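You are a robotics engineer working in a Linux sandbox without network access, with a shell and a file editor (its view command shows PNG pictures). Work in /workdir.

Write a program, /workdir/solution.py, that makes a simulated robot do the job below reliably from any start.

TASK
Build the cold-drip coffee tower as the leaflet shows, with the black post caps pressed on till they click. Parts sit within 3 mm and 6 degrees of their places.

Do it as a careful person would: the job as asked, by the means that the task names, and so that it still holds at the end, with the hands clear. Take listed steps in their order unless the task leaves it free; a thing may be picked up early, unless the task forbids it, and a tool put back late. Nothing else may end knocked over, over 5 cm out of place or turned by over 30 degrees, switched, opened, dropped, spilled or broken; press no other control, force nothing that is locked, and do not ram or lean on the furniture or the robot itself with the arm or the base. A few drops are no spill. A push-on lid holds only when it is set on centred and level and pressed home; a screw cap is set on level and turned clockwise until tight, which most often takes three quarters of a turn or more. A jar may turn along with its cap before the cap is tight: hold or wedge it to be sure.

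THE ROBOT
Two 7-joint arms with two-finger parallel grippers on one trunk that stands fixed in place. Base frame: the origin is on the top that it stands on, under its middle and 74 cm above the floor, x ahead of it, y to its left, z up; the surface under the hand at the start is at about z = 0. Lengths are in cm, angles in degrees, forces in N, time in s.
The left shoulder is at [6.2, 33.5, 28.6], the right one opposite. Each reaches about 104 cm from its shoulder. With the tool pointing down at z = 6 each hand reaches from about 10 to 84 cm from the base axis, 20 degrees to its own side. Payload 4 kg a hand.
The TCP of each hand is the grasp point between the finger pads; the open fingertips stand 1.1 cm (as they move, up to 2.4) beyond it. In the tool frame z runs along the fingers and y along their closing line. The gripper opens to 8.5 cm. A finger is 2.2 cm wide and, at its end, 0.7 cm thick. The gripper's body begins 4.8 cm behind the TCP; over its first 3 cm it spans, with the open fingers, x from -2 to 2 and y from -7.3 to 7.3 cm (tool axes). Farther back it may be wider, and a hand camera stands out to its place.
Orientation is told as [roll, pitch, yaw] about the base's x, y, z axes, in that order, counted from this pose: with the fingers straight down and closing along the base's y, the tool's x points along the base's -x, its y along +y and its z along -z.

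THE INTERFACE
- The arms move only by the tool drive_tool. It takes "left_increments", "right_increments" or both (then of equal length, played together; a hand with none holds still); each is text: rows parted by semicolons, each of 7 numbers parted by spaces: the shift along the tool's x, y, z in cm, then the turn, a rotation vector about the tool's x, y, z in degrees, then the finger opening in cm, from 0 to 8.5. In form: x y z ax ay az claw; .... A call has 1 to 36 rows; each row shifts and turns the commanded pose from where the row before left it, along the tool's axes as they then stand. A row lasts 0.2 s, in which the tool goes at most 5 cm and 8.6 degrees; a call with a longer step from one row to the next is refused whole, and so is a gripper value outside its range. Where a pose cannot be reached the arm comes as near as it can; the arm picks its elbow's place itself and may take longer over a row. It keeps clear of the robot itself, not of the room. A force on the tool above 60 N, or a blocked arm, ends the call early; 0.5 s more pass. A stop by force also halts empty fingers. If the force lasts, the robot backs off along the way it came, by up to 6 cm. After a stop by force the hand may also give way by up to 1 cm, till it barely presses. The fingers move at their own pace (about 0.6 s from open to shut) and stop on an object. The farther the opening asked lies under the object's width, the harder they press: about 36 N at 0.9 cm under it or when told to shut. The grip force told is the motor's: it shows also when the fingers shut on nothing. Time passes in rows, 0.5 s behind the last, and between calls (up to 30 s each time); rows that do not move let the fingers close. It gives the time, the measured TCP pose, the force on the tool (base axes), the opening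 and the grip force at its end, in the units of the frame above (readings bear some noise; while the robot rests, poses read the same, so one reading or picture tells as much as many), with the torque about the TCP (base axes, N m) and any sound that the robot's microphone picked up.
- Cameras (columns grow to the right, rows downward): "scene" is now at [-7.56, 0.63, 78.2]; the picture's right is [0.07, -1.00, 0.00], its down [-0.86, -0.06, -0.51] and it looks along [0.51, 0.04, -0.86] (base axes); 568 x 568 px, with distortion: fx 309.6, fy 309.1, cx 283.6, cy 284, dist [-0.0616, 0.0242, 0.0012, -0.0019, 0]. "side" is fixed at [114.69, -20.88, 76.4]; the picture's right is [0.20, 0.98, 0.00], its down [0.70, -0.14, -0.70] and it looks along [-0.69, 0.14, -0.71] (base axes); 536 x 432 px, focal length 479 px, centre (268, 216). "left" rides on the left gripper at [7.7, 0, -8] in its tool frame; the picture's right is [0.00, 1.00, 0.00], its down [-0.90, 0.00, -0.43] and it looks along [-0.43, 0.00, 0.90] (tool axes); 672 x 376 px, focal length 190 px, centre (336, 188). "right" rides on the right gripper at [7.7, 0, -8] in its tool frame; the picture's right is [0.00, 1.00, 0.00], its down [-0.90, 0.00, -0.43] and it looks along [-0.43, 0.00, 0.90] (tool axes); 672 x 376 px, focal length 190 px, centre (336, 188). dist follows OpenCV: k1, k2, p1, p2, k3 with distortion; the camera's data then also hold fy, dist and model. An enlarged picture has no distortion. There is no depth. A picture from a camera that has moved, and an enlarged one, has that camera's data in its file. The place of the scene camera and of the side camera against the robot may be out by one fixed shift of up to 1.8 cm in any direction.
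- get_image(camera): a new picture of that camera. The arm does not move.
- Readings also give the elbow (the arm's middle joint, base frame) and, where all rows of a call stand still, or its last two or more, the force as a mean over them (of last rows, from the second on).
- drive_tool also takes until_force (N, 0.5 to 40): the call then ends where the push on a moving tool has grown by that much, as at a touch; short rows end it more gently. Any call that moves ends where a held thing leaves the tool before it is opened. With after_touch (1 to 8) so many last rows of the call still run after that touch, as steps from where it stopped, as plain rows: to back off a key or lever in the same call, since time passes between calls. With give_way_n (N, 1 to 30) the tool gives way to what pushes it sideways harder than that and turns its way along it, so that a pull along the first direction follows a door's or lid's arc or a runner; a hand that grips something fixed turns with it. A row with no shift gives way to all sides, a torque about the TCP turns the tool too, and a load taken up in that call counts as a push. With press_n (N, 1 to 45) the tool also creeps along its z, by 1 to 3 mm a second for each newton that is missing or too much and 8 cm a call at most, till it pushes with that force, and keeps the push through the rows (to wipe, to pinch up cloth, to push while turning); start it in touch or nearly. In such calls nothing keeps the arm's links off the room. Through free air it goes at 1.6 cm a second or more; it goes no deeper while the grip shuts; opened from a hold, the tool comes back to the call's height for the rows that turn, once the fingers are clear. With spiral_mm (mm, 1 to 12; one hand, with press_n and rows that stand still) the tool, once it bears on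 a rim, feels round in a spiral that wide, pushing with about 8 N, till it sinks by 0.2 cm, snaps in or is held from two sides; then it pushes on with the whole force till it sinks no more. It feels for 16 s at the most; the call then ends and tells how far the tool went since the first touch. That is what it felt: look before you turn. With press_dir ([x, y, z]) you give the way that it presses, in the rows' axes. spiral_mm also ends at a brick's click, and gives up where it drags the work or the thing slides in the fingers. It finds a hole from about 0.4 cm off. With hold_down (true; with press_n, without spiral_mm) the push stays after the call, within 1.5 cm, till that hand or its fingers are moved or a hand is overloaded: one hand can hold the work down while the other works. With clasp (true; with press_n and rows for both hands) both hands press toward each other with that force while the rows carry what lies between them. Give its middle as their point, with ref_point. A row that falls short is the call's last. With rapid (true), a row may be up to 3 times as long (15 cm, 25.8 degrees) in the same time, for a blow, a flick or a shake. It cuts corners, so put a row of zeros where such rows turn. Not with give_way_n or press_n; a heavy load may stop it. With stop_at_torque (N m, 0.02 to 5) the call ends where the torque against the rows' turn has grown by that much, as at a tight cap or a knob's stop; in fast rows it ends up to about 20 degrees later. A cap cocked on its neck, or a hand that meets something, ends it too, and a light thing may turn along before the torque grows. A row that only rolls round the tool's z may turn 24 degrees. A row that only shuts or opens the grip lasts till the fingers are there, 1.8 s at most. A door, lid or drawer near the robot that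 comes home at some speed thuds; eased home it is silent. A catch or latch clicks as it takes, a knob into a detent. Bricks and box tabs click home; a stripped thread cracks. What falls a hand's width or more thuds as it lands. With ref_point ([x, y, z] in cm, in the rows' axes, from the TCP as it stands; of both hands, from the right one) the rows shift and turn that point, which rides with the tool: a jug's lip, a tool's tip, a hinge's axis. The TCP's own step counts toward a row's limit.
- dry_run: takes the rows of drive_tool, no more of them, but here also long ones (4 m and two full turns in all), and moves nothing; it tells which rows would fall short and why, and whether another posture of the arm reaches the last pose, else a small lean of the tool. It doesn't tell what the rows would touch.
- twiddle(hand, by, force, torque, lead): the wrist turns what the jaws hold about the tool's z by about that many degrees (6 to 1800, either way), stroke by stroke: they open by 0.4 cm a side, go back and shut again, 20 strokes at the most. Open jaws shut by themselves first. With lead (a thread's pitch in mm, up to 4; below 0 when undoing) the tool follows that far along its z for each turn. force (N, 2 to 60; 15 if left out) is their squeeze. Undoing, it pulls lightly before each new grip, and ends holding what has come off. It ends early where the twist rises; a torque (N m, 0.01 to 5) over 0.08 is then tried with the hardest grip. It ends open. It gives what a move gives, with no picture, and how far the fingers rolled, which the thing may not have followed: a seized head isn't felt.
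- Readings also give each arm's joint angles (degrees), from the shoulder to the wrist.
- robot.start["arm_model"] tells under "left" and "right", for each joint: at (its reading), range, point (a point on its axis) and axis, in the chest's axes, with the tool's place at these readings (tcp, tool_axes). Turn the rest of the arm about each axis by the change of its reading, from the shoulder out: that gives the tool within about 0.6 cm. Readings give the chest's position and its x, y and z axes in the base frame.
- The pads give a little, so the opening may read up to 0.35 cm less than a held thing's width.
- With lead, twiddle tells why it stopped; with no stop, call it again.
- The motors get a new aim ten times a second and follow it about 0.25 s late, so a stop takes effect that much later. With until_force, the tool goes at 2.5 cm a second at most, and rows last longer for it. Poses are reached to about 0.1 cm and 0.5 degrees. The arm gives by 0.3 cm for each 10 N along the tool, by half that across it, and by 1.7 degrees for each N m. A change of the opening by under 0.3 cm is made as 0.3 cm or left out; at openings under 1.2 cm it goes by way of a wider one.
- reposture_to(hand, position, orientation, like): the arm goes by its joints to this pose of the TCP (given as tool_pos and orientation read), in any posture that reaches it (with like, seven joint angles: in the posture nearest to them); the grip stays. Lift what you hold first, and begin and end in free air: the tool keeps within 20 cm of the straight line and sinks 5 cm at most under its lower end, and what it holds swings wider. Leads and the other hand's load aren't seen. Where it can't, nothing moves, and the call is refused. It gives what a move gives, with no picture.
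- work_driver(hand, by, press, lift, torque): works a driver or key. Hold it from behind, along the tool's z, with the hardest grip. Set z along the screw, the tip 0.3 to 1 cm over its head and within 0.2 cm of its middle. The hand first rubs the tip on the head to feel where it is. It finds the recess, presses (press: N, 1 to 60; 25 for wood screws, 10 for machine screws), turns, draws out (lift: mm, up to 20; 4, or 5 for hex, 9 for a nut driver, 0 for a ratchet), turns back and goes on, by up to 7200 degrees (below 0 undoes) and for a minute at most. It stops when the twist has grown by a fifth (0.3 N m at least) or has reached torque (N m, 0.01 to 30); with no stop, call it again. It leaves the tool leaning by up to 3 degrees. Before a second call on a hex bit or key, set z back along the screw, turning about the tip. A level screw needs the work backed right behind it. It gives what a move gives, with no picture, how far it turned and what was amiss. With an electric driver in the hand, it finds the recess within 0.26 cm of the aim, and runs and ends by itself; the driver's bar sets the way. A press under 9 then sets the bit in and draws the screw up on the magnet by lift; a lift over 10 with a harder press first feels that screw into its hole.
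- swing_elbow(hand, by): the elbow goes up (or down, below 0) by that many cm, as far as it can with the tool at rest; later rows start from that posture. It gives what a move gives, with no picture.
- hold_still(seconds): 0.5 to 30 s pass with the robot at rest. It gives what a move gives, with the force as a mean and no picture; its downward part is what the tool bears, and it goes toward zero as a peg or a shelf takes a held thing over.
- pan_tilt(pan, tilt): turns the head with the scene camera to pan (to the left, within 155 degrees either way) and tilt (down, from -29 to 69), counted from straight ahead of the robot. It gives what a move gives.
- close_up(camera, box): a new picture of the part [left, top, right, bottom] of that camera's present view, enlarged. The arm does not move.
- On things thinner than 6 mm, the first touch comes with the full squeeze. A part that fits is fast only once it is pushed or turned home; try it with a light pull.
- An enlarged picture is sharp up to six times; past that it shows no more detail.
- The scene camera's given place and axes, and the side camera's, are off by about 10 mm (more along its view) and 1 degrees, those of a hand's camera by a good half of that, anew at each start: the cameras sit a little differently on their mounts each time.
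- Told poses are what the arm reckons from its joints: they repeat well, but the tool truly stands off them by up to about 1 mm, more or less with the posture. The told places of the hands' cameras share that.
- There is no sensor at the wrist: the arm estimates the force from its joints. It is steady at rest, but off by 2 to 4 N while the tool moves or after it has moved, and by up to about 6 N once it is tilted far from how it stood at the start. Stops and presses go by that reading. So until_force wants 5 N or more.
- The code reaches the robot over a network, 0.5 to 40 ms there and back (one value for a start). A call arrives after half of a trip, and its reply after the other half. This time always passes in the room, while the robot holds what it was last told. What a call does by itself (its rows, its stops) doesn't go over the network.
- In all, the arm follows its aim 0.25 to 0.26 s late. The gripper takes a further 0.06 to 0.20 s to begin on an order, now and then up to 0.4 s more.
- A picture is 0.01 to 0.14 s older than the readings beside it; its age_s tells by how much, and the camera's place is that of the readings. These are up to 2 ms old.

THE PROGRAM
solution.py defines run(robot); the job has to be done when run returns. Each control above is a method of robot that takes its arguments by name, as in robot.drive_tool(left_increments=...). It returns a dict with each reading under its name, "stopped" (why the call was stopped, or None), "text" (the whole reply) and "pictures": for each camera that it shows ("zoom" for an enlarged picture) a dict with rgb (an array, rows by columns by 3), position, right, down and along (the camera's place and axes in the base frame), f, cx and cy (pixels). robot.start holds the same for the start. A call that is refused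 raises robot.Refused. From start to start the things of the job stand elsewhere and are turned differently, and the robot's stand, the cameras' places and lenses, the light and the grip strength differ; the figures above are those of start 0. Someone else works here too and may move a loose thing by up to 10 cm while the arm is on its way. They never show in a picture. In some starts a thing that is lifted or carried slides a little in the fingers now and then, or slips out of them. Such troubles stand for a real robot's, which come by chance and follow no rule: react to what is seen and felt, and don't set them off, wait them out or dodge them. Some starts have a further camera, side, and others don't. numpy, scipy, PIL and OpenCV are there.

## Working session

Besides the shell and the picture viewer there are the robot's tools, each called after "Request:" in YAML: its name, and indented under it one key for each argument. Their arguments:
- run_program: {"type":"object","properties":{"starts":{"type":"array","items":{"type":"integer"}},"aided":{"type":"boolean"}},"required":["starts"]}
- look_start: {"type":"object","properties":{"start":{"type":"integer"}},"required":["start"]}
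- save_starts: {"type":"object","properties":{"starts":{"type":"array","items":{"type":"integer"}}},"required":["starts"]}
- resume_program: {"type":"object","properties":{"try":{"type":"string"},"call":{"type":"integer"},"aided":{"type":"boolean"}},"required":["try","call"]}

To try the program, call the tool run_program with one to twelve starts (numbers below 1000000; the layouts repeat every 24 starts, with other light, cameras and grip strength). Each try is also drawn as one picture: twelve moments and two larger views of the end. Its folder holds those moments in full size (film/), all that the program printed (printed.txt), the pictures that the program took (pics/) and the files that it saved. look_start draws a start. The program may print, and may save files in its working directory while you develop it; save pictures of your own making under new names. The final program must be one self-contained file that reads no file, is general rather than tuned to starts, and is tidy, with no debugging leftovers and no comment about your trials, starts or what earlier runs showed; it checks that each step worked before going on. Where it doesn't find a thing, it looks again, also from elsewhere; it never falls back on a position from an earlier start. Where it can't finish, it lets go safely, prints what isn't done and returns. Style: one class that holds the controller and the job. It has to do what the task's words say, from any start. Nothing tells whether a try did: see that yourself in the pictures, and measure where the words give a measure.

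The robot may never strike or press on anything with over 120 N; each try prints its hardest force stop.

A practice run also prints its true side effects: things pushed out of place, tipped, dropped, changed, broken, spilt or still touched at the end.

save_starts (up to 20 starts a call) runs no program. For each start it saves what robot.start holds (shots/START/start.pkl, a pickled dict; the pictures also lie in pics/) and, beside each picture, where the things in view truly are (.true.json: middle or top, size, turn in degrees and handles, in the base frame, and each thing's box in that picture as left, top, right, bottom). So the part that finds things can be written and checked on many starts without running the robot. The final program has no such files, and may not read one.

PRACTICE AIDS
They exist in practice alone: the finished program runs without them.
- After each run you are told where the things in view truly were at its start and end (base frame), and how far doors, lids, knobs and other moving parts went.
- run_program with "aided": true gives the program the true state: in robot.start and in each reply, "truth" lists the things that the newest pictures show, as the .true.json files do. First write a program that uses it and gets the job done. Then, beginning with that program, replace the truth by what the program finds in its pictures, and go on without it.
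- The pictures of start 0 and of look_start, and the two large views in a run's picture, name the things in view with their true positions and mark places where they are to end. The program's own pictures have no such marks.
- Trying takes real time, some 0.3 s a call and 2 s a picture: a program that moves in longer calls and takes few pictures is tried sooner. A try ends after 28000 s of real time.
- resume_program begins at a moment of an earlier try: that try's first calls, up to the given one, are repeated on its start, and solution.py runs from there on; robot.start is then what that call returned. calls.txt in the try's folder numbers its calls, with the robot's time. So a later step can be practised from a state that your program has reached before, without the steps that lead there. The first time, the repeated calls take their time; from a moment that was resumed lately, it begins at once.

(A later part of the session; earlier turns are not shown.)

```bash
cd /workdir; sed -n 1,400p src/g_job.py
```

```text
# -------------------------------------------------------------------- the job

PICTURE = np.array([672, 376])
PARKING = (44, 44, 38)
PLAIN_POSTURE = [0, 10, 0, 85, 0, 87, 0]
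STATIONS = [(57, 44, 38), (58, 14, 38), (32, 12, 38), (36, 34, 38)]
CALIBRATION_VIEWS = [(30, 0, 0), (20, 45, 0), (30, 110, 5), (20, -45, 0), (30, -110, -5)]
SURVEY_AREA = np.array([(2, -12), (86, 66)])
FOUND, SURE, FOUND_CLOSE = 0.27, 0.38, 0.4
TOUCH_FORCE, DRAG_FORCE, SEAT_FORCES, CLICK_FORCES = 8, 7, (15, 25), (25, 35, 45, 45)
ARM_GIVE = 0.03
LAST_SHOVE = 1.6
PLAY = 0.06
AWKWARD = 18
SETBACKS_PER_STEP, SHIFTS_PER_PART = 9, 5


class Setback(Exception):
    """A step did not work out and has to be begun anew."""


class TowerBuilder:
    """Drives both arms, looks with their cameras, and builds the tower."""

    def __init__(self, robot):
        self.robot = robot
        self.reading = robot.start
        self.hands = [self.describe_hand("left", 1), self.describe_hand("right", -1)]
        self.body = np.vstack([column((-2, 0), 4, 70), *(column(hand.shoulder, 7, 36) for hand in self.hands)])
        self.base = Record(shape=BASE, pose=None)
        self.steps = leaflet_steps(self.base)
        self.fixed, self.loose, self.ghosts = [], [], []
        self.first_views, self.first_stock = [], []
        self.spots, self.shifts = None, Counter()
        self.clicked = False

    def describe_hand(self, name, side):
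        start = self.robot.start
        joints, picture = start["arm_model"][name]["point"], start["pictures"][name]
        hand = Record(name=name, side=side, opening=8.5, load=None, grip=None, held=None, failures=[],
                      shoulder=np.add(start["chest position"], (*joints[0][:2], joints[1][2])),
                      focal=picture["f"], mount_error=np.eye(4), centre=None)
        hand.mount = inverse(self.tool(hand)) @ self.told_camera(picture)
        return hand

    # Readings and moves

    def tool(self, hand):
        turned_by = Rotation.from_euler("xyz", self.reading[hand.name + "_orientation"], degrees=True)
        return frame(self.reading[hand.name + "_tool_pos"], turned_by.as_matrix() @ FINGERS_DOWN)

    def width(self, hand):
        return min(self.reading[hand.name + "_width"], 8.5)

    def holds(self, hand):
        return hand.load is not None and self.width(hand) > 0.25

    def is_at(self, hand, pose, shift, angle):
        miss = inverse(pose) @ self.tool(hand)
        return np.linalg.norm(miss[:3, 3]) < shift and np.linalg.norm(turn_of(miss[:3, :3])) < angle

    def drive(self, hand, rows, **options):
        """Play rows of shifts and turns; True if none of them was cut short."""
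        for first in range(0, len(rows), 36):
            text = "; ".join(" ".join(f"{value:.4f}" for value in (*row, hand.opening)) for row in rows[first:][:36])
            self.reading = self.robot.drive_tool(**{hand.name + "_increments": text}, **options)
            self.clicked |= any(word in str(self.reading.get("heard")) for word in ("snap", "click"))
            self.log_reply(options)
            if self.reading["stopped"]:
                return False
        return True

    def move(self, hand, poses, pace=3.6, **options):
        """Go through the poses at so many cm a row, slowing down at corners."""
        rows, last, last_way = [], self.tool(hand), np.zeros(3)
        for pose in poses:
            step, way = inverse(last) @ pose, (pose - last)[:3, 3]
            twist = turn_of(step[:3, :3])
            count = int(np.ceil(max(np.linalg.norm(way), np.linalg.norm(twist) / 2.2) / pace - 0.01))
            if count > 0:
                rows += [np.zeros(6)] * bool(unit(way) @ last_way < 0.5 and way.any() and last_way.any())
                rows += [np.r_[turn(-twist * k / count) @ step[:3, 3], twist] / count for k in range(count)]
                last, last_way = pose, unit(way)
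        return self.drive(hand, rows + [np.zeros(6)], **options)

    def settle(self, hand, goal):
        """Take out what a move has left between the tool and its goal."""
        for _ in range(3):
            if not self.is_at(hand, goal, 0.06, 0.4):
                self.log("      settle", (self.tool(hand) - goal)[:3, 3].round(2), turn_of((inverse(goal) @ self.tool(hand))[:3, :3]).round(1))
                self.move(hand, [goal], 0.6)
        if not self.is_at(hand, goal, 0.3, 2):
            raise Setback(f"the {hand.name} hand falls short")

    def rise(self, hand, height, pace=3.6):
        self.move(hand, [shifted(self.tool(hand), height * Z)], pace)

    def feel_down(self, hand, way):
        self.move(hand, [shifted(self.tool(hand), -way * Z)], 0.2, until_force=TOUCH_FORCE)

    def press_down(self, hand, force, **options):
        """Push down with this force, and ease off again."""
        self.drive(hand, np.zeros((8, 6)), press_n=force, press_dir=(-self.tool(hand)[2, :3]).tolist(), **options)
        self.log("   pressing", self.tool(hand)[:3, 3].round(2), self.reading[hand.name + "_contact_force"])
        self.rise(hand, ARM_GIVE * max(self.reading[hand.name + "_contact_force"][2], 0), 0.3)

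    def set_fingers(self, hand, opening):
        hand.opening = float(np.clip(opening, 0, 8.5))
        self.drive(hand, np.zeros((2, 6)))

    def built(self):
        return [step.part for step in self.steps if step.part]

    def obstacles(self, but=None, parts=None):
        parts = self.fixed + (self.loose + self.built() if parts is None else parts)
        return np.vstack([self.body, *(place(part.pose, part.shape.skin) for part in parts if part is not but)])

    @staticmethod
    def load_points(hand):
        return None if hand.load is None else place(hand.held, hand.load.shape.skin)

    def route(self, hand, goal):
        return plan_route(hand.shoulder, self.tool(hand), goal, max(hand.opening, self.width(hand)),
                          self.obstacles(), self.load_points(hand))

    def travel(self, hand, goal):
        """Go to a pose through free air."""
        poses = self.route(hand, goal)
        if poses is None and not self.is_parked(hand):
            self.unfold(hand)
            poses = self.route(hand, goal)
        if poses is None:
            raise Setback(f"the {hand.name} hand finds no free way")
        if not self.move(hand, poses):
            raise Setback(self.reading["stopped"])
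        if not self.is_at(hand, goal, 1.2, 4):
            self.log("short", goal[:3, 3].round(1), turn_of(inverse(goal)[:3, :3] @ self.tool(hand)[:3, :3]).round(1), self.reading["text"][:900])
            raise Setback(f"the {hand.name} hand falls short")

    @staticmethod
    def upright(hand, position, twist=0):
        """A pose with the fingers down and the camera on the side away from the shoulder."""
        return frame(position, turn(Z * (180 + twist + bearing(position - hand.shoulder))) @ FINGERS_DOWN)

    def parking(self, hand):
        return self.upright(hand, np.multiply(PARKING, (1, hand.side, 1)))

    def unfold(self, hand):
        """Rise clear of everything and take the plain elbow-up posture at the parking place."""
        self.rise(hand, max(PARKING[2] + 4 - self.tool(hand)[2, 3], 0))
        goal = self.parking(hand)
        self.reading = self.robot.reposture_to(hand=hand.name, position=goal[:3, 3].tolist(), like=PLAIN_POSTURE,
                                               orientation=[0, 0, float(bearing(-goal[:3, 0]))])

    def twist_of_arm(self, hand):
        """The largest angle among the joints that turn the arm about its own length."""
        return np.abs(self.reading[hand.name + "_joint angles"][:6:2]).max()

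    def is_parked(self, hand):
        return self.is_at(hand, self.parking(hand), 1.2, 5)

    def park(self, hand):
        try:
            if not self.is_parked(hand):
                self.travel(hand, self.parking(hand))
        except Setback:
            self.unfold(hand)
        if self.twist_of_arm(hand) > 45:
            self.unfold(hand)

    # Pictures

    @staticmethod
    def told_camera(picture):
        return frame(picture["position"], np.c_[picture["right"], picture["down"], picture["along"]])

    def view_from(self, hand, tool):
        """What the hand's camera would take in at this pose of the tool."""
        return make_view(tool @ hand.mount @ hand.mount_error, hand.focal, PICTURE / 2, PICTURE, tool,
                         self.width(hand), self.load_points(hand))

    def enlarge(self, hand, corner, size):
        return self.robot.close_up(camera=hand.name, box=np.r_[corner, corner + size].tolist())["pictures"]["zoom"]

    def as_view(self, hand, picture, rgb, distance):
        view = make_view(self.told_camera(picture) @ hand.mount_error, picture["f"], (picture["cx"], picture["cy"]),
                         rgb.shape[1::-1], self.tool(hand), self.width(hand), self.load_points(hand))
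        return with_picture(view, rgb, distance)

    def panorama(self, hand):
        """All that the camera sees ahead of the fingers, three times enlarged."""
        size = PICTURE / 3
        tiles = [[self.enlarge(hand, size * (across, down), size) for across in range(3)] for down in range(2)]
        rgb = np.vstack([np.hstack([tile["rgb"] for tile in row]) for row in tiles])
        return self.as_view(hand, tiles[0][0], rgb, self.tool(hand)[2, 3] + 8)

    def close_view(self, hand, parts, margin=0.8):
        """An enlarged picture of the parts."""
        view = self.view_from(hand, self.tool(hand))
        points = np.vstack([place(part.pose, part.shape.edges[:, :3]) for part in parts])
        distance = max(np.median((points - view.eye) @ view.axes[2]), 5)
        pixels = project(view, points).clip(0, PICTURE)
        extent = np.ptp(pixels, axis=0) + 2 * margin * hand.focal / distance
        size = PICTURE * np.clip(np.max(extent / PICTURE), 1 / 6, 1)
        picture = self.enlarge(hand, ((pixels.min(0) + pixels.max(0) - size) / 2).clip(0, PICTURE - size), size)
        return self.as_view(hand, picture, picture["rgb"], distance)

    def look_at(self, hand, parts, near, margin=0.8):
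        """Pictures of the parts from two good places round a pose of the tool, with the fingers down."""
        places, level = [], turn_onto(near[:3, 2], -Z) @ near[:3, :3]
        for shift in grid((-10, -5, 0, 5, 10), span(12, 6), (0, 4, 9, 16)):
            tool = frame(near[:3, 3] + level @ (shift * (1, 1, -1)), level)
            if posture(hand.shoulder, tool)[0] > 1:
                shown = np.mean([share_shown(part, self.view_from(hand, tool)) for part in parts])
                places.append((shown - 0.012 * np.linalg.norm(shift * (1, 1, 1.5)), tool))
        views, obstacles, opening = [], self.obstacles(), max(hand.opening, self.width(hand))
        for _, tool in sorted(places, key=lambda entry: -entry[0]):
            if (len(views) < 2 and all(np.linalg.norm((tool - view.tool)[:2, 3]) > 9 for view in views)
                    and clearance(tool, opening, obstacles, TRAY_TOP, self.load_points(hand)) > 1.5
                    and (not views or self.route(hand, tool))):
                self.travel(hand, tool)
                views.append(self.close_view(hand, parts, margin))
        if not views:
            raise Setback(f"the {hand.name} hand finds no place to look from")
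        return views

    # Finding things

    def tour(self, hand, attempt):
        """Panoramas of the hand's side of the table, each attempt from other places."""
        shift = (5 * heading(140 * attempt) - 4 * X) * bool(attempt)
        views = []
        for station in STATIONS:
            tool = self.upright(hand, (station + shift) * (1, hand.side, 1), (0, 35, -35)[attempt % 3])
            if self.route(hand, tool):
                self.travel(hand, tool)
                views.append(self.panorama(hand))
        return views

    def calibrate(self, hand, panoramas):
        """Find the base, and from views all round it how the hand's camera truly sits."""
        stances = upright_stances(BASE, [0])
        base = max((part for view in panoramas for part in find(BASE, stances, [view], (10, -40), (80, 40), 2)),
                   key=lambda part: part.score)
        if base.score < FOUND:
            raise Setback("the base is not to be seen")
        base.pose = frame(base.pose[:3, 3] * (1, 1, 0), turn(Z * bearing(base.pose[:3, 0])))
        views = []
        for height, twist, aside in CALIBRATION_VIEWS:
            tool = self.upright(hand, base.pose[:3, 3] + (0, aside, height), twist)
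            if self.route(hand, tool):
                self.travel(hand, tool)
                views.append(self.close_view(hand, [base], 1.5))
                self.fit_mount(hand, base, views, 1.2, panoramas)
        self.fit_mount(hand, base, views + panoramas, 0.4, [])
        self.log(hand.name, "mount", hand.mount_error[:3, 3].round(2), turn_of(hand.mount_error[:3, :3]).round(2), base.pose[:3, 3].round(2), [round(float(support(BASE, base.pose, [v])), 2) for v in views])
        if len(views) < 3 or min(support(BASE, base.pose, [view]) for view in views) < 0.45:
            hand.mount_error = np.eye(4)
            raise Setback("the views of the base do not agree")
        self.base.pose, hand.centre = base.pose, base.pose[:3, 3]

    @staticmethod
    def fit_mount(hand, base, views, reach, others):
        before = frame(views[0].eye, views[0].axes.T)
        base.pose = fit(BASE, base.pose, views, (1, 1, 0.001, 0.01, 0.01, 3), reach, calibrate=True)
        change = inverse(before) @ frame(views[0].eye, views[0].axes.T)
        hand.mount_error = hand.mount_error @ change
        for view in others:
            camera = frame(view.eye, view.axes.T) @ change
            view.eye, view.axes = camera[:3, 3], camera[:3, :3].T

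    def get_ready(self, attempt):
        """Calibrate both cameras, and find the base, the leaflet and the parts."""
        for hand in sorted(self.hands, key=lambda hand: hand.side * self.tool(hand)[1, 3]):
            self.unfold(hand)
        tours = []
        for hand in self.hands:
            tours.append(self.tour(hand, attempt))
            self.calibrate(hand, tours[-1])
            self.park(hand)
        stances = upright_stances(LEAFLET, [0])
        sheet = max((part for views in tours for part in find(LEAFLET, stances, views, (0, -45), (60, 45), 4)),
                    key=lambda part: part.score)
        self.log("leaflet", describe(sheet), f"{sheet.score:.2f}")
        self.fixed = [self.base, sheet] if sheet.score > FOUND else [self.base]
        self.take_stock(tours, 14)
        self.first_views = [keepsake(view) for views in tours for view in views]
        self.first_stock = [Record(**vars(part)) for part in self.loose]
        self.fixed += [Record(shape=COLLAR, pose=part.pose)
                       for part in self.loose if part.shape is WALNUT_POST and is_upright(part.pose)]

    def survey(self, attempt):
        """Look the table over anew."""
        tours = []
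        for hand in self.hands:
            tours.append(self.tour(hand, attempt))
            self.park(hand)
        self.follow_base(sum(tours, []))
        if not any(hand.load for hand in self.hands):
            self.take_stock(tours, 14 + 5 * attempt)

    def follow_base(self, views):
        """Find the base again; what stands on it has moved with it."""
        def agreement(change):
            return np.mean([support(part.shape, change @ part.pose, views) for part in tower])

        tower, middle = [self.base, *self.built()], self.base.pose[:2, 3]
        found = find(BASE, upright_stances(BASE, [0]), views, middle - 12, middle + 12, 3)[0].pose
        changes = [frame(found[:3, 3] * (1, 1, 0), turn(Z * (bearing(found[:3, 0]) + quarter)))
                   @ inverse(self.base.pose) for quarter in (0, 90, 180, 270)]
        change = max(changes, key=agreement)
        self.log("base", found[:3, 3].round(2), f"{agreement(change):.2f} old {agreement(np.eye(4)):.2f}")
        if agreement(change) > agreement(np.eye(4)) + 0.06:
            for part in tower:
                part.pose = change @ part.pose
            for hand in self.hands:
                hand.centre = place(change, hand.centre)

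    def take_stock(self, tours, count):
        """Find the parts that are still to be built in, from each hand's panoramas."""
        wanted = Counter(step.shape.name for step in self.steps if not step.part)
        shapes = {step.shape.name: step.shape for step in self.steps if not step.part}
        candidates, everywhere = list(self.loose), sum(tours, [])
        for part in candidates:
            part.pose = fit(part.shape, part.pose, everywhere, (0.1, 0.1, 0.05, 1, 1, 1), 0.25)
            part.score = max(likeness(part.shape, part.pose, views) for views in tours)
            part.merit = self.merit(part)
        for shape in shapes.values():
            candidates += self.look_for(shape, find_at_rest, tours, count)
        sure = Counter(part.shape.name for part in self.select(candidates, wanted) if part.merit > SURE)
        for name in wanted - sure:
            self.log("lacking", name)
            candidates += self.look_for(shapes[name], find_propped, tours, count // 2)
        self.loose = self.select(candidates, wanted)
        for part in self.loose:
            if not is_upright(part.pose):
                part.pose = refined(part, max(tours, key=lambda views: support(part.shape, part.pose, views)), 2.5)
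        landmarks = [part.pose[:3, 3] for part in self.fixed + (self.first_stock or self.loose)]
        self.spots = bare_spots(everywhere, landmarks + [hand.shoulder for hand in self.hands])
        self.log_stock(candidates)

    def look_for(self, shape, finder, tours, count):
        """Candidates for a part on the table and, if its turn has come, on the tower."""
        found, step, middle = [], self.next_step(), self.base.pose[:2, 3]
        for hand, views in zip(self.hands, tours):
            found += finder(shape, (0, TRAY_TOP), views, *np.sort(SURVEY_AREA * (1, hand.side), 0), count)
        decks = [part.pose[2, 3] + part.shape.height for part in self.built() if part.shape.folds]
        for floor in [seat_of(step)[2, 3], BASE_TOP, *decks] * (shape is step.shape):
            found += finder(shape, [floor], sum(tours, []), middle - 10, middle + 10, 3)
        for part in found:
            part.merit = self.merit(part)
        return found

    def merit(self, part):
        """A candidate's score, less what speaks against it: earlier failures, its pose, and edges that were there before."""
        def matches(others):
            return sum(other.shape is part.shape and same_thing(part, other) for other in others)

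        merit = part.score * plausibility(part.shape, part.pose) * 0.7 ** matches(self.ghosts)
        merit *= 1 if is_upright(part.pose) else 0.9
        if part.score > FOUND and self.first_views and not matches(self.first_stock):
            merit *= 1 - 0.8 * np.clip(likeness(part.shape, part.pose, self.first_views) / part.score - 0.25, 0, 0.75)
        return merit

    def select(self, candidates, wanted):
        """The best candidates, as many of each kind as are wanted."""
        chosen = []
        for part in sorted(candidates, key=lambda part: -part.merit):
            if (part.score > FOUND and sum(other.shape is part.shape for other in chosen) < wanted[part.shape.name]
                    and not any(same_thing(part, other) for other in self.built() + chosen)):
                chosen.append(part)
        return chosen

    def relocate(self, part, views, reach):
        """Measure a part anew near where it was; True if it is there."""
        pose = refined(part, views, reach)
        self.log(f"   relocate {support(part.shape, pose, views):.2f} tint {tint_match(part.shape, pose, views):.2f}", (pose - part.pose)[:3, 3].round(2))
        seen = support(part.shape, pose, views) > FOUND_CLOSE and tint_match(part.shape, pose, views) > 0.3
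        if seen:
            part.pose = pose
        return seen

    def confirm(self, hand, part):
        """A last look that the part still lies where it was measured."""
        view = self.close_view(hand, [part])
        pose = fit(part.shape, part.pose, [view], (0.05, 0.05, 0.05, 0.5, 0.5, 0.5), 0.15)
        self.log(f"   confirm {support(part.shape, pose, [view]):.2f}", (pose - part.pose)[:3, 3].round(2))
        self.keep("confirm", [view], [part])
        if support(part.shape, pose, [view]) < FOUND and share_shown(part, view) > 0.25:
            raise Setback(f"the {part.shape.name} has been moved")

    def measure_bearers(self, hand, step, near):
        """Measure the parts that bear a step's part, from round a pose of the tool."""
        bearers = [under.part for under in step.on]
        views = self.look_at(hand, bearers, near)
        self.keep("seat", views, bearers)
        for under, part in zip(step.on, bearers):
            pose = fit(part.shape, part.pose, views, (0.3, 0.3, 0.04, 1, 1, 1.5), 0.4)
            self.log("   bearer", describe(Record(shape=part.shape, pose=pose)), f"{support(part.shape, pose, views):.2f} moved", (pose - part.pose)[:3, 3].round(2))
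            if support(part.shape, pose, views) < 0.2:
```

```bash
cd /workdir; sed -n 400,800p src/g_job.py
```

```text
            if support(part.shape, pose, views) < 0.2:
                self.doubt(under)
                raise Setback(f"the {part.shape.name} is not where it was")
            part.pose = pose

    def measure_load(self, hand):
        """Measure how the part lies in the fingers, where it may have slid or swung."""
        shape, tool = hand.load.shape, self.tool(hand)
        if not self.holds(hand):
            raise Setback(f"the {shape.name} is not in the fingers")
        view = self.close_view(hand, [Record(shape=shape, pose=tool @ hand.held)], 1.2)
        view.load, pad = None, tip_reach(hand.grip.width) * Z
        best = fit(shape, tool @ hand.held, [view], (0.05, 0.04, 0.1, 0.3, 0.5, 0.5), 0.3, tool[:3, :3])
        best_score = max(support(shape, best, [view]), 0.2) + 0.06
        for slide, swing in grid((0, 0.4, 0.9, 1.4, 1.9, 2.4, -0.4), (0, 5, -5, 12, -12, 22, -22)):
            guess = shifted(tool @ frame(pad, turn(Y * swing)) @ frame(-pad) @ hand.held, -slide * Z)
            pose = fit(shape, guess, [view], (0.08, 0.04, 0.3, 0.3, 2, 1), 0.3, tool[:3, :3])
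            score = support(shape, pose, [view]) - 0.02 * abs(slide) - 0.02 * abs(swing) / shape.height
            if score > best_score:
                best, best_score = pose, score
        self.log_held(hand, best, support(shape, best, [view]), view)
        hand.held = inverse(tool) @ best

    # Handling

    def next_step(self):
        return next((step for step in self.steps if not step.part), None)

    def doubt(self, step):
        """Count a step's part as loose again, unless it is fixed or bears others."""
        if among(step, self.steps) and not any(other.part and among(step, other.on) for other in self.steps):
            self.loose.append(step.part)
            step.part = None

    def choose(self, parts, hands, target, budget=COST_LIMIT):
        """The best plan to bring one of the parts to a pose, or None; one that is there already comes first."""
        def effort(plan):
            way = np.linalg.norm((plan.part.pose - target)[:2, 3])
            return plan.cost + min(way, 12) + np.linalg.norm(plan.part.pose[:3, 3] - plan.hand.shoulder) / 40

        plans = []
        for part in parts:
            obstacles = self.obstacles(but=part)
            plans += [plan_transfer(takes(hand, part, obstacles), target, obstacles, budget) for hand in hands]
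        return min(filter(None, plans), key=effort, default=None)

    def is_handy(self, shape, pose):
        """Whether a part at this pose can be built in with ease when its turn comes."""
        turn_index = max(k for k, step in enumerate(self.steps) if step.shape is shape)
        tower, part = finished_tower(self.base), Record(shape=shape, pose=pose)
        later = [other for other in self.loose if among(other.shape, [top.shape for top in tower[turn_index + 1:]])]
        obstacles = self.obstacles(parts=tower[:turn_index] + later)
        return any(plan_transfer(takes(hand, part, obstacles), tower[turn_index].pose, obstacles, AWKWARD)
                   for hand in self.hands)

    def free_rests(self, part):
        """Poses on bare spots of the table in which the part could be left, the roomiest first."""
        spots, radii = self.spots
        others = cKDTree(self.obstacles(but=part, parts=finished_tower(self.base) + self.loose))
        room = np.minimum(others.query(spots + 2 * Z)[0], others.query(spots + 12 * Z)[0] - 3)
        nearest, tried, found = cKDTree(spots), np.flatnonzero(radii > 1.8)[::3], []
        for rest in rests_of(part.shape):
            footprint = place(rest, part.shape.skin[::len(part.shape.skin) // 40 + 1]) * (1, 1, 0)
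            margins = np.minimum(radii, room - 1)[nearest.query(spots[tried, None] + footprint)[1]].min(1)
            merit = 3 * np.minimum(margins, 3.5) + np.minimum(room[tried], 14) - np.abs(spots[tried, 0] - 45) / 8
            merit[margins < 0.9] = -np.inf
            for _ in range(4):
                if merit.max(initial=-np.inf) > -np.inf:
                    spot = spots[tried[np.argmax(merit)]]
                    found.append((merit.max() + 8 * is_upright(rest), shifted(rest, spot)))
                    merit[np.linalg.norm(spots[tried] - spot, axis=1) < 12] = -np.inf
        return [pose for _, pose in sorted(found, key=lambda entry: -entry[0])]

    def plan_shift(self, part):
        """A plan to leave an awkward part where it is handy, or at least less overturned; or None."""
        obstacles, second_best = self.obstacles(but=part), None
        ways = [list(takes(hand, part, obstacles)) for hand in self.hands]
        for pose in self.free_rests(part) if any(ways) else ():
            plans = [plan_transfer(ways_of_hand, pose, obstacles) for ways_of_hand in ways]
            plan = min(filter(None, plans), key=lambda plan: plan.cost, default=None)
            if plan and self.is_handy(part.shape, pose):
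                return plan
            if plan and pose[2, 2] > part.pose[2, 2] + 0.3:
                second_best = second_best or plan
        return second_best

    def make_handy(self, part):
        """Shift a part that lies badly, or that the tower would shut in, if that can be done now."""
        part.handy = part.handy or self.is_handy(part.shape, part.pose)
        plan = None if part.handy else self.plan_shift(part)
        if plan:
            self.log("shift to", describe(Record(shape=part.shape, pose=plan.target)))
            self.shifts[part.shape.name] += 1
            self.pick(plan, 5)
            self.set_down(plan.hand, [plan.target])
        return plan is not None

    def drag_clear(self, part):
        """Drag a part that leaves the fingers no room toward the open, with the shut fingertips on top of it."""
        obstacles = self.obstacles(but=part)
        drags = [drag for hand in self.hands if (drag := plan_drag(hand, part, obstacles, *self.spots))]
        if not drags:
            return
        hand = min(drags, key=lambda drag: drag.cost).hand
        self.clear_way(hand)
        seen = self.relocate(part, self.look_at(hand, [part], self.upright(hand, part.pose[:3, 3] + 10 * Z), 2.5), 2)
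        drag = seen and plan_drag(hand, part, obstacles, *self.spots)
        if not drag:
            self.ghosts.append(Record(**vars(part)))
            return
        self.log("drag", describe(part), drag.way.round(1), f"lean {angle_between(drag.tool[:3, 2], -Z):.0f}")
        hand.failures.append(drag.tool)
        self.set_fingers(hand, 0)
        self.travel(hand, drag.tool @ frame(-3 * Z))
        self.move(hand, [shifted(drag.tool, -0.3 * Z)], 0.2, until_force=DRAG_FORCE)
        self.move(hand, [shifted(self.tool(hand), drag.way)], 0.4,
                  press_n=DRAG_FORCE, press_dir=(-self.tool(hand)[2, :3]).tolist())
        self.move(hand, [self.tool(hand) @ frame(-4 * Z)], 1.2)

    def clear_way(self, hand):
        """Get the other hand out of this one's way, and this one's arm untwisted."""
        for other in self.hands:
            if other is not hand or self.twist_of_arm(hand) > 110:
                self.park(other)

    def pick(self, plan, lift):
        """Measure the plan's part from close by, grip it and lift it."""
        hand, part = plan.hand, plan.part
        self.log(f"{part.shape.name}, {hand.name} hand, t {self.reading['t']}", self.reading[hand.name + "_joint angles"])
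        self.clear_way(hand)
        hand.opening = plan.grip.opening
        try:
            views = self.look_at(hand, [part], shifted(plan.take, 8 * Z), 2.5)
            seen = self.relocate(part, views, 2)
            self.keep("near", views, [part])
            if not seen:
                raise Setback(f"the {part.shape.name} has gone from its place")
            closer = self.choose([part], [hand], plan.target)
            if closer is None:
                raise Setback(f"the fingers find no room at the {part.shape.name}")
            plan = closer
            self.log("  ", describe(part), f"cost {plan.cost:.1f} grip {plan.grip.cost:.1f} pitch {angle_between(plan.grip.tool[:3, 2], -Z):.0f} lean {angle_between(plan.take[:3, 2], -Z):.0f}")
            self.grasp(plan)
        except Setback:
            hand.failures.append(plan.take)
            self.ghosts.append(Record(shape=part.shape, pose=part.pose))
            raise
        self.loose = [other for other in self.loose if other is not part]
        hand.load, hand.held = part, inverse(self.tool(hand)) @ part.pose
        self.rise(hand, 2.5, 0.8)
        self.rise(hand, lift - 2.5)
        self.measure_load(hand)

    def grasp(self, plan):
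        hand, part = plan.hand, plan.part
        hand.grip, hand.opening = plan.grip, plan.grip.opening
        clear = backed_off(plan.take, part, plan.grip)
        self.travel(hand, clear)
        self.settle(hand, clear)
        self.confirm(hand, part)
        try:
            if not self.move(hand, [plan.take], 0.5, until_force=TOUCH_FORCE):
                self.log("   met at", (inverse(plan.take) @ self.tool(hand))[:3, 3].round(2), self.reading[hand.name + "_contact_force"])
                if not self.is_at(hand, plan.take, plan.grip.bite + 0.4, 4):
                    raise Setback(f"the fingers met something at the {part.shape.name}")
            self.confirm(hand, part)
            self.set_fingers(hand, 0)
            self.log("   grip", self.width(hand), self.reading[hand.name + "_grasp_force"], self.reading[hand.name + "_contact_force"], (inverse(plan.take) @ self.tool(hand))[:3, 3].round(2))
            if abs(self.width(hand) - plan.grip.width) > min(0.6, plan.grip.width / 2):
                raise Setback(f"the fingers did not close on the {part.shape.name}")
        except Setback:
            self.let_go(hand, part)
            raise

    def let_go(self, hand, part):
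        self.set_fingers(hand, hand.grip.opening)
        hand.load = None
        self.move(hand, [backed_off(self.tool(hand), part, hand.grip)], 1.2)

    def hold_at(self, hand, pose):
        """The best pose of the tool that has the hand's load at this pose, or None."""
        grip = Record(**{**vars(hand.grip), "tool": inverse(hand.held)})
        return best_hold(hand, hand.load.shape, pose, grip, self.obstacles())[1]

    def set_down(self, hand, rests):
        """Leave the hand's load on the table, at the first of these poses that the hand can bring it to."""
        part = hand.load
        tool = next((tool for pose in rests if (tool := self.hold_at(hand, pose)) is not None), None)
        if tool is None:
            raise Setback(f"the {part.shape.name} cannot be set down from this grip")
        self.travel(hand, shifted(tool, 3 * Z))
        pose = tool @ hand.held
        self.measure_load(hand)
        self.move(hand, [shifted(pose, 2 * Z) @ inverse(hand.held)], 0.8)
        self.feel_down(hand, 2.5 + TRAY_TOP)
        part.pose, part.handy = self.tool(hand) @ hand.held, False
        self.log("   set down", describe(part), self.reading[hand.name + "_contact_force"])
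        self.loose.append(part)
        self.let_go(hand, part)
        if not self.relocate(part, self.look_at(hand, [part], shifted(self.tool(hand), 3 * Z), 3), 3):
            raise Setback(f"the {part.shape.name} did not stay where it was put")

    def height_over(self, hand, step):
        return (self.tool(hand) @ hand.held - seat_of(step))[2, 3]

    def line_up(self, hand, step, like):
        """Bring the part to just above the mouth of its seat, the tool turned most like a given pose.

        The seat's play is used to lead the tower back toward the middle of its base.
        """
        def above(height):
            drift = (np.mean([under.part.pose[:3, 3] for under in step.on], 0) - hand.centre) * (1, 1, 0)
            seat = shifted(aligned(step.shape, seat_of(step), like @ hand.held), -np.clip(drift / 2, -PLAY, PLAY))
            return shifted(seat, (step.depth + height) * Z) @ inverse(hand.held)

        self.measure_bearers(hand, step, above(3))
        self.measure_load(hand)
        self.travel(hand, above(2.5))
        self.measure_load(hand)
        self.move(hand, [above(0.4)], 0.8)
        self.settle(hand, above(0.4))

    def lower(self, hand, step, force):
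        """Lower the part into its seat, and press it in where it sticks; True if it went home."""
        self.clicked = False
        self.feel_down(hand, self.height_over(hand, step))
        self.log("   touch at", (self.tool(hand) @ hand.held - seat_of(step))[:3, 3].round(2), self.reading[hand.name + "_contact_force"], f"lean {angle_between(self.tool(hand)[:3, 2], -Z):.0f}")
        if step.shape is CAP and self.holds(hand):
            self.press_down(hand, SEAT_FORCES[0])
        for spiral in ({}, {"spiral_mm": 4}):
            if self.height_over(hand, step) > SEATED * 2 / 3:
                self.measure_load(hand)
            if self.height_over(hand, step) > (SEATED if spiral or step.shape is CAP else SEATED * 2 / 3):
                self.press_down(hand, force, **spiral)
                self.log("   pressed to", spiral, (self.tool(hand) @ hand.held - seat_of(step))[:3, 3].round(2), self.reading[hand.name + "_contact_force"])
        if abs(self.height_over(hand, step)) > SEATED or not self.holds(hand):
            self.measure_load(hand)
        return -2 * SEATED <= self.height_over(hand, step) <= SEATED

    def put(self, hand, step):
        part, like = hand.load, self.hold_at(hand, seat_of(step))
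        if like is None:
            raise Setback(f"the {part.shape.name} cannot be seated from this grip")
        try:
            for force in SEAT_FORCES:
                self.line_up(hand, step, like)
                if self.lower(hand, step, force):
                    part.pose, step.part = self.tool(hand) @ hand.held, part
                    return self.let_go(hand, part)
                self.rise(hand, step.depth + 3 - self.height_over(hand, step), 0.8)
            raise Setback(f"the {part.shape.name} does not go into its seat")
        except Setback:
            if self.holds(hand):
                hand.failures.append(like)
            raise

    def check(self, hand, step):
        """Look that the part sits in its place."""
        part = step.part
        views = self.look_at(hand, [part], shifted(self.tool(hand), 3 * Z))
        seen = self.relocate(part, views, 0.8)
        self.log("   check", (part.pose - seat_of(step))[:3, 3].round(2), f"tilt {angle_between(part.pose[:3, 2], Z):.1f}")
        self.log_truth(hand, part)
        self.keep("check", views, [part])
        if seen and not is_home(part, step):
            self.measure_bearers(hand, step, self.tool(hand))
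        if not seen or not is_home(part, step):
            raise Setback(f"the {part.shape.name} does not sit in its place")

    def click_home(self, hand, cap):
        """Press on a cap's crown with the shut fingertips, harder and harder, till it clicks."""
        self.set_fingers(hand, 0)
        above = self.upright(hand, place(cap.pose, Z * (CAP.height + tip_reach(0) + 1.2)))
        self.travel(hand, above)
        self.settle(hand, above)
        self.feel_down(hand, 2)
        self.log(f"   crown at {self.tool(hand)[2, 3] - above[2, 3] + 1.2:.2f}")
        for force in CLICK_FORCES:
            if not self.clicked:
                self.press_down(hand, force)
                self.log(f"   {force} N: {self.tool(hand)[2, 3] - above[2, 3] + 1.2:.2f}", self.clicked, self.reading[hand.name + "_contact_force"])
        if not self.clicked:
            self.rise(hand, -LAST_SHOVE, 0.15)
            self.log("   shove", self.clicked, self.reading[hand.name + "_contact_force"])
        self.move(hand, [above], 0.8)
        self.set_fingers(hand, 4)
        if not self.clicked:
            raise Setback("the post cap does not click")

    def fetch(self, step):
        """Take up a part for the step; gives the hand that holds it."""
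        for part in sorted(self.loose, key=lambda part: part.shape is step.shape):
            while self.shifts[part.shape.name] < SHIFTS_PER_PART and self.make_handy(part):
                pass
        plan = self.choose([part for part in self.loose if part.shape is step.shape], self.hands, seat_of(step))
        if plan is None:
            for part in [part for part in self.loose if part.shape is step.shape][:1]:
                self.drag_clear(part)
            raise Setback(f"no {step.shape.name} is in sight and reach")
        self.pick(plan, max(step.depth + 1.5, 5))
        return plan.hand

    def adopt(self, step, part):
        """Count a part that was found in its seat as built in; gives a hand that has come to look at it."""
        hand = min(self.hands, key=lambda hand: np.linalg.norm(part.pose[:3, 3] - hand.shoulder))
        self.clear_way(hand)
        self.travel(hand, self.upright(hand, place(part.pose, Z * (part.shape.height + 5))))
        self.loose = [other for other in self.loose if other is not part]
        step.part, self.clicked = part, step.clicked
        return hand

    def build_in(self, step):
        seated = [part for part in self.loose if part.shape is step.shape and is_home(part, step)]
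        if seated:
            hand = self.adopt(step, seated[0])
        else:
            hand = next((hand for hand in self.hands if hand.load), None) or self.fetch(step)
            self.put(hand, step)
        try:
            step.clicked = self.clicked
            self.check(hand, step)
            if step.shape is CAP and not step.clicked:
                self.click_home(hand, step.part)
                step.clicked = True
                self.check(hand, step)
        except Setback:
            self.doubt(step)
            raise

    # Setbacks and the whole job

    def withdraw(self):
        """Take both hands out of the way, with what they still hold."""
        for hand in self.hands:
            if not self.holds(hand):
                hand.load = None
            if not self.is_parked(hand):
                self.rise(hand, 4, 1.2)
            self.park(hand)
            if not hand.load:
                hand.opening = 8.5

    def empty_hands(self):
        for hand in self.hands:
            if hand.load:
                self.set_down(hand, [*self.free_rests(hand.load), hand.load.pose])
                self.park(hand)

    def build(self):
        setbacks, troubled = Counter(), False
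        while (step := self.next_step()) and setbacks[id(step)] <= SETBACKS_PER_STEP:
            attempt = setbacks[id(step)]
            try:
                self.checkpoint(troubled)
                if not self.fixed:
                    self.get_ready(attempt)
                elif troubled:
                    self.withdraw()
                    if attempt % 2 == 0 or any(hand.load and hand.load.shape is not step.shape for hand in self.hands):
                        self.empty_hands()
                    self.survey(attempt - 1)
                else:
                    self.build_in(step)
                troubled = False
            except (Setback, self.robot.Refused) as setback:
                print(f"Setback at the {step.shape.name}: {setback}")
                self.log("SETBACK", setback, self.reading["t"])
                setbacks[id(step)] += 1
                troubled = True
        self.finish()

    def finish(self):
        try:
            self.withdraw()
            self.empty_hands()
        except (Setback, self.robot.Refused) as setback:
            print(f"Setback at the end: {setback}")
        for hand in self.hands:
            if hand.load:
                self.feel_down(hand, self.tool(hand)[2, 3])
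                self.let_go(hand, Record(shape=hand.load.shape, pose=self.tool(hand) @ hand.held))
                self.rise(hand, PARKING[2] - self.tool(hand)[2, 3])
        missing = [step.shape.name for step in self.steps if not step.part]
        print("Not built in: " + ", ".join(missing) if missing else "The tower is built.")


def run(robot):
    TowerBuilder(robot).build()
```

```bash
cd /workdir; cat dev/debug.py; cat dev/build.py; cat dev/strip.py; cat dev/ed.py; cat dev/g9.py; cat dev/st.py; cat dev/sv.py
```

```text
import build, pickle, traceback, time, os, json
import tower
from tower import *
from vt import draw
np.set_printoptions(suppress=True,linewidth=170)
def describe(part):
    return f"{part.shape.name} {place(part.pose, part.shape.middle).round(2)} tilt {angle_between(part.pose[:3, 2], Z):.1f}"
tower.describe=describe
SHAPES={v.name:v for v in vars(tower).values() if isinstance(v,Record) and hasattr(v,'skin')}
class P(pickle.Pickler):
    def persistent_id(self,o): return o.name if isinstance(o,Record) and hasattr(o,'skin') else None
class U(pickle.Unpickler):
    def persistent_load(self,k): return SHAPES[k]
class Counting:
    def __init__(s,r): s.r=r; s.calls=0; s.start=r.start; s.Refused=r.Refused; s.truth=[]; s.base=None; s.note(r.start)
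    def note(s,r):
        if r.get('truth'):
            t=r['truth']; s.truth=t['things'] if isinstance(t,dict) else t
            s.base=next((x for x in s.truth if 'tower base' in x['name']),s.base)
    def __getattr__(s,k):
        f=getattr(s.r,k)
        def g(**kw):
            s.calls+=1; r=f(**kw); s.note(r); return r
        return g
class Debug(TowerBuilder):
    n=0
    def log(self,*w):
        with open('log.txt','a') as f: print(*w,file=f)
    def log_stock(self,c):
        self.cands=c; T=[]
        if hasattr(self.robot,'r'):
            T=self.robot.get_image(camera='scene').get('truth') or []
            T=T['things'] if isinstance(T,dict) else T
            pickle.dump(T,open(f'truth{self.robot.calls}.pkl','wb'))
        self.log('stock',len(self.loose),'of',sum(not s.part for s in self.steps),'spots',[int((self.spots[1]>r).sum()/16) for r in (3,5,7)])
        for p in self.loose:
            m=place(p.pose,p.shape.middle); ts=[t for t in T if t['name'].endswith(p.shape.name)]
            t=min(ts,key=lambda t:np.linalg.norm(t['centre']-m),default=None)
            bad=t is not None and np.linalg.norm(t['centre']-m)>(2.2 if p.shape.folds else .6) and p.shape is not CAP
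            fresh=self.first_stock and not any(q.shape is p.shape and np.abs(q.pose-p.pose)[:3,2:].max()<.4 for q in self.first_stock)
            if bad or fresh or p.merit<SURE or not is_upright(p.pose):
                rival=max([q.merit for q in c if q.shape is p.shape and not any(same_thing(q,o) for o in self.loose+self.built())],default=0)
                self.log('   S','BAD' if bad else '',describe(p),f'score {p.score:.2f} merit {p.merit:.2f} rival {rival:.2f}',*([[(t['centre'],t['tilt']) for t in ts]] if bad else []))
        for name in Counter(s.shape.name for s in self.steps if not s.part)-Counter(p.shape.name for p in self.loose):
            self.log('   S MISSING',name,[(t['centre'],t['tilt']) for t in T if t['name'].endswith(name)])
    # practice drops
    def pick(self,plan,lift):
        self.arm=None
        cfg=json.load(open('/workdir/dev/drops.json')) if os.path.exists('/workdir/dev/drops.json') else {}
        name=plan.part.shape.name
        if self.dropped[name]<cfg.get('most',1) and self.rng.random()<cfg.get(name,0): self.arm=[plan.hand,int(self.rng.integers(3,cfg.get('rows',32)))]
        super().pick(plan,lift)
    def drive(self,hand,rows,**o):
        a=getattr(self,'arm',None)
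        if a and hand is a[0] and hand.load is not None and not o and hand.opening==0:
            if a[1]>=len(rows): a[1]-=len(rows)
            else:
                self.arm=None; k=min(a[1],31); rows=list(rows[:k+4])+[np.zeros(6)]*4; w=min(self.width(hand)+1.2,8.5)
                text='; '.join(' '.join(f'{v:.4f}' for v in (*r,0 if i<k else w)) for i,r in enumerate(rows[:36]))
                self.robot.drive_tool(**{hand.name+'_increments':text})
                self.reading=self.robot.drive_tool(**{hand.name+'_increments':'; '.join(['0 0 0 0 0 0 0']*3)})
                self.reading['stopped']='practice drop'; self.dropped[hand.load.shape.name]+=1
                self.log('DROP',hand.load.shape.name,self.tool(hand)[:3,3].round(0),'width',self.width(hand))
                return False
        return super().drive(hand,rows,**o)
    def log_reply(self,options):
        r=self.reading
        if 'spiral_mm' in options: self.log('   SPIRAL',[l[:260] for l in r['text'].split('\n') if 'spiral' in l or 'felt' in l or 'touch' in l])
        if os.path.exists('/workdir/dev/watch.txt'):
            name,stop=open('/workdir/dev/watch.txt').read().strip().split(',')
            q=self.robot.r.get_image(camera='scene')
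            self.log('WATCH',self.robot.calls,r['right_tool_pos'],r['right_orientation'],[(t['centre'],t['tilt']) for t in q['truth'] if t['name']==name and t['tilt']>0])
            if self.robot.calls>int(stop): raise KeyError('stop')
        if r['stopped'] and 'as much as was asked' not in r['stopped']: self.log('stopped:',r['stopped'])
        for l in r['text'].split('\n'):
            if any(w in l for w in ('sound','click','thud','heard')): self.log('   SOUND',l[:200],[k for k in r if 'sound' in k or 'hear' in k])
    def log_held(self,hand,best,score,view):
        if best is None: self.log('   held NOT SEEN'); best=self.tool(hand)@hand.held
        new=inverse(self.tool(hand))@best
        self.log(f"   held {score:.2f} w {self.width(hand)} foot",(new-hand.held)[:3,3].round(2),"turn",turn_of((new@inverse(hand.held))[:3,:3]).round(1))
        self.keep("held",[view],[Record(shape=hand.load.shape,pose=best)])
    def log_truth(self,hand,part):
        m=place(part.pose,part.shape.middle); r=self.robot
        if r.truth and r.base:
            t=min(r.truth,key=lambda x:np.linalg.norm(np.array(x['centre'])-m))
            self.log('   TRUE',t['name'],'|',hand.name,(np.array(t['centre'])-r.base['centre'])[:2].round(2),t['centre'][2],t['tilt'],'own',(m-hand.centre)[:2].round(2))
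    def take_stock(self,*a):
        import fcntl
        with open(f'/tmp/stock{os.getpid()%2}.lock','w') as f:
            fcntl.flock(f,fcntl.LOCK_EX); super().take_stock(*a)
    def keep(self,tag,views,parts):
        os.makedirs('dbg',exist_ok=True)
        for v in views:
            self.n+=1; cv2.imwrite(f'dbg/{self.n:03d}_{tag}_{parts[0].shape.name.replace(" ","")}.jpg',draw(v,[(p.shape,p.pose) for p in parts])[...,::-1])
    def checkpoint(self,troubled):
        os.makedirs('state',exist_ok=True)
        self.log(f'@call {self.robot.calls} troubled {troubled} real {time.time()-self.t0:.0f}')
        with open(f'state/{self.robot.calls}.pkl','wb') as f: P(f).dump({k:v for k,v in vars(self).items() if k not in('robot','cands','tours','first_views')})
        if self.first_views and not os.path.exists('state/first.pk'): pickle.dump(self.first_views,open('state/first.pk','wb'))
def run(robot):
    t=time.time(); robot=Counting(robot)
    if robot.start['t']>0:
        path=open('/workdir/dev/resume.txt').read().strip()
        b=Debug.__new__(Debug); vars(b).update(U(open(path,'rb')).load()); b.robot=robot; b.first_views=pickle.load(open(os.path.dirname(path)+'/first.pk','rb')); robot.calls=int(os.path.basename(path)[:-4])
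    else: b=Debug(robot); b.dropped=Counter(); b.rng=np.random.default_rng(int(robot.start['pictures']['scene']['rgb'].sum()))
    b.t0=t
    try: b.build()
    except Exception: print(traceback.format_exc()[-900:])
    print('built',sum(bool(s.part) for s in b.steps),'real %.0f s'%(time.time()-t))
import glob
src=''.join(open(f).read() for f in sorted(glob.glob('/workdir/src/?_*.py')))
open('/workdir/dev/tower.py','w').write(src)
import glob,re,sys
src=''.join(open(f).read() for f in sorted(glob.glob('/workdir/src/?_*.py')))
out=[l for l in src.split('\n') if not re.match(r'\s*self\.(log\w*|keep|checkpoint)\(',l) and not l.endswith('# dbg')]
open(sys.argv[1] if len(sys.argv)>1 else '/workdir/solution.py','w').write('\n'.join(out))
print(len(out),'lines')
def edit(p,*pairs):
    p='/workdir/'+p; s=open(p).read()
    for a,b in pairs:
        assert s.count(a)>=1,(p,a)
        s=s.replace(a,b)
    open(p,'w').write(s)
def between(p,start,end,new):
    p='/workdir/'+p; s=open(p).read()
    i=s.index(start); j=s.index(end,i+1) if end else len(s)
    open(p,'w').write(s[:i]+new+s[j:])
from st import *
ims=[]
for run,msg,ks in [('022_start1','no walnut post is',(5,)),('022_start4','no post cap is',(3,)),('022_start14','DROP funnel lid',(3,)),('022_start7','DROP post cap',(2,))]:
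    b=state(run,after=msg); b.first_views=pickle.load(open(f'/workdir/runs/{run}/state/first.pk','rb')); b0,S=setup(run)
    for k in ks:
        T=tours_of(b0,S[k]); c=b.look_for(CAP,find_at_rest,T,24); c=b.select(c,{'post cap':6}); print(run)
        for p in c:
            v=T[int(p.pose[1,3]<0)]; core=place(p.pose,CAP.core); m=place(p.pose,CAP.middle)
            br=[int(np.median(sample(w.image,project(w,core)[None])[0].mean(1))) for w in v if inside(w,project(w,core)).all()]
            print('  ',describe(p),f'{p.score:.2f} {p.merit:.2f}',br,[int(np.median(w.image[::9,::9])) for w in v][:2])
            ims.append(cv2.resize(draw(max(v,key=lambda w:support(CAP,p.pose,[w])),[],2,(m,3)),(150,150)))
        ims+=[ims[0]*0]*(-len(ims)%6)
cv2.imwrite('/workdir/pics/m1.png',np.vstack([np.hstack(ims[i:i+6]) for i in range(0,len(ims),6)])[...,::-1])
from sv import *
def state(run,call=None,after=None):
    if after:
        L=open(f'/workdir/runs/{run}/log.txt').read().split('\n'); i=next(k for k,l in enumerate(L) if after in l)
        call=int(next(l for l in L[i::-1] if l.startswith('@call')).split()[1])
    b=Quiet.__new__(Quiet); vars(b).update(U(open(f'/workdir/runs/{run}/state/{call}.pkl','rb')).load()); b.call=call
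    return b
def top_view(b,extra=(),size=900):
    im=np.full((size,size,3),255,'u1'); P=lambda p:(int(size/2-p[1]*7.5),int(size-60-p[0]*9*7.5/9))
    for s,r in zip(*b.spots):
        if r>=1: cv2.circle(im,P(s),2,(190,240,190) if r<2 else (0,200,0),-1)
    o=b.obstacles()
    for p in o[np.argsort(o[:,2])]: cv2.circle(im,P(p),1,(int(min(p[2]*9,255)),0,int(max(200-p[2]*9,0))),-1)
    for pts,col in extra:
        for p in pts: cv2.circle(im,P(p),1,col,-1)
    return im[200:]
# recorded surveys of a run, as views
from debug import *
import glob
class Fake: pass
class Quiet(Debug):
    def log(self,*w): pass
    def keep(self,*a): pass
def recorded(run):
    """list of surveys; each is [left panoramas, right panoramas] of file lists; plus the calibration pictures"""
    fs=sorted(glob.glob(f'/workdir/runs/{run}/pics/*_zoom.json'),key=lambda f:int(os.path.basename(f).split('_')[0]))
    J=[json.load(open(f)) for f in fs]; items=[]; k=0
    while k<len(fs):
        if k+5<len(fs) and all(np.allclose(J[k]['position'],J[k+i]['position'],atol=0.3) for i in range(6)) and J[k]['cx']>900 and J[k+2]['cx']<0:
            items.append(('pan',fs[k:k+6],J[k])); k+=6
        else: items.append(('one',[fs[k]],J[k])); k+=1
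    return items
def picture(item):
    ims=[cv2.imread(f[:-4]+'png')[...,::-1] for f in item[1]]
    return np.vstack([np.hstack(ims[:3]),np.hstack(ims[3:])]) if len(ims)>1 else ims[0]
def view_of(b,hand,item,dist=None):
    j=item[2]; cam=b.told_camera(j); tool=cam@inverse(hand.mount); rgb=picture(item)
    v=make_view(cam@hand.mount_error,j['f'],(j['cx'],j['cy']),rgb.shape[1::-1],tool,8.5)
    return with_picture(v,rgb,dist or tool[2,3]+8)
def setup(run):
    r=Fake(); r.start=pickle.load(open('/workdir/shots/0/start.pkl','rb')); b=Quiet(r)
    items=recorded(run); groups=[]
    for it in items:
        if not groups or groups[-1][0][0]!=it[0]: groups.append([])
        groups[-1].append(it)
    cache=f'/workdir/runs/{run}/cal.pkl'
    if not os.path.exists(cache):
        for hand,pans,cal in zip(b.hands,groups[0:4:2],groups[1:4:2]):
            P_=[view_of(b,hand,i) for i in pans]
            base=max((p for v in P_ for p in find(BASE,upright_stances(BASE,[0]),[v],(10,-40),(80,40),2)),key=lambda p:p.score)
            base.pose=frame(base.pose[:3,3]*(1,1,0),turn(Z*bearing(base.pose[:3,0]))); views=[]
            for it in cal[:5]:
                views.append(view_of(b,hand,it,30)); b.fit_mount(hand,base,views,1.2,P_)
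            b.fit_mount(hand,base,views+P_,0.4,[])
        pickle.dump((base.pose,[h.mount_error for h in b.hands]),open(cache,'wb'))
    b.base.pose,errs=pickle.load(open(cache,'rb')); b.fixed=[b.base]
    for h,e in zip(b.hands,errs): h.mount_error=e; h.centre=b.base.pose[:3,3]
    surveys=[[groups[0],groups[2]]]
    for g in groups[4:]:
        if g[0][0]=='pan':
            last=1
            for i in g:
                side=int(i[2]['position'][1]<=-3 or (last==1 and i[2]['position'][1]<10 and i is not g[0]))
                if last==1 and side==0: surveys.append([[],[]])
                surveys[-1][side].append(i); last=side
    return b,surveys
def tours_of(b,survey): return [[view_of(b,h,i) for i in t] for h,t in zip(b.hands,survey)]
if __name__=='__main__':
    import sys
    for run in sys.argv[1:]:
        b,S=setup(run); print(run,b.base.pose[:3,3].round(2),[[len(t) for t in s] for s in S],flush=True)
```

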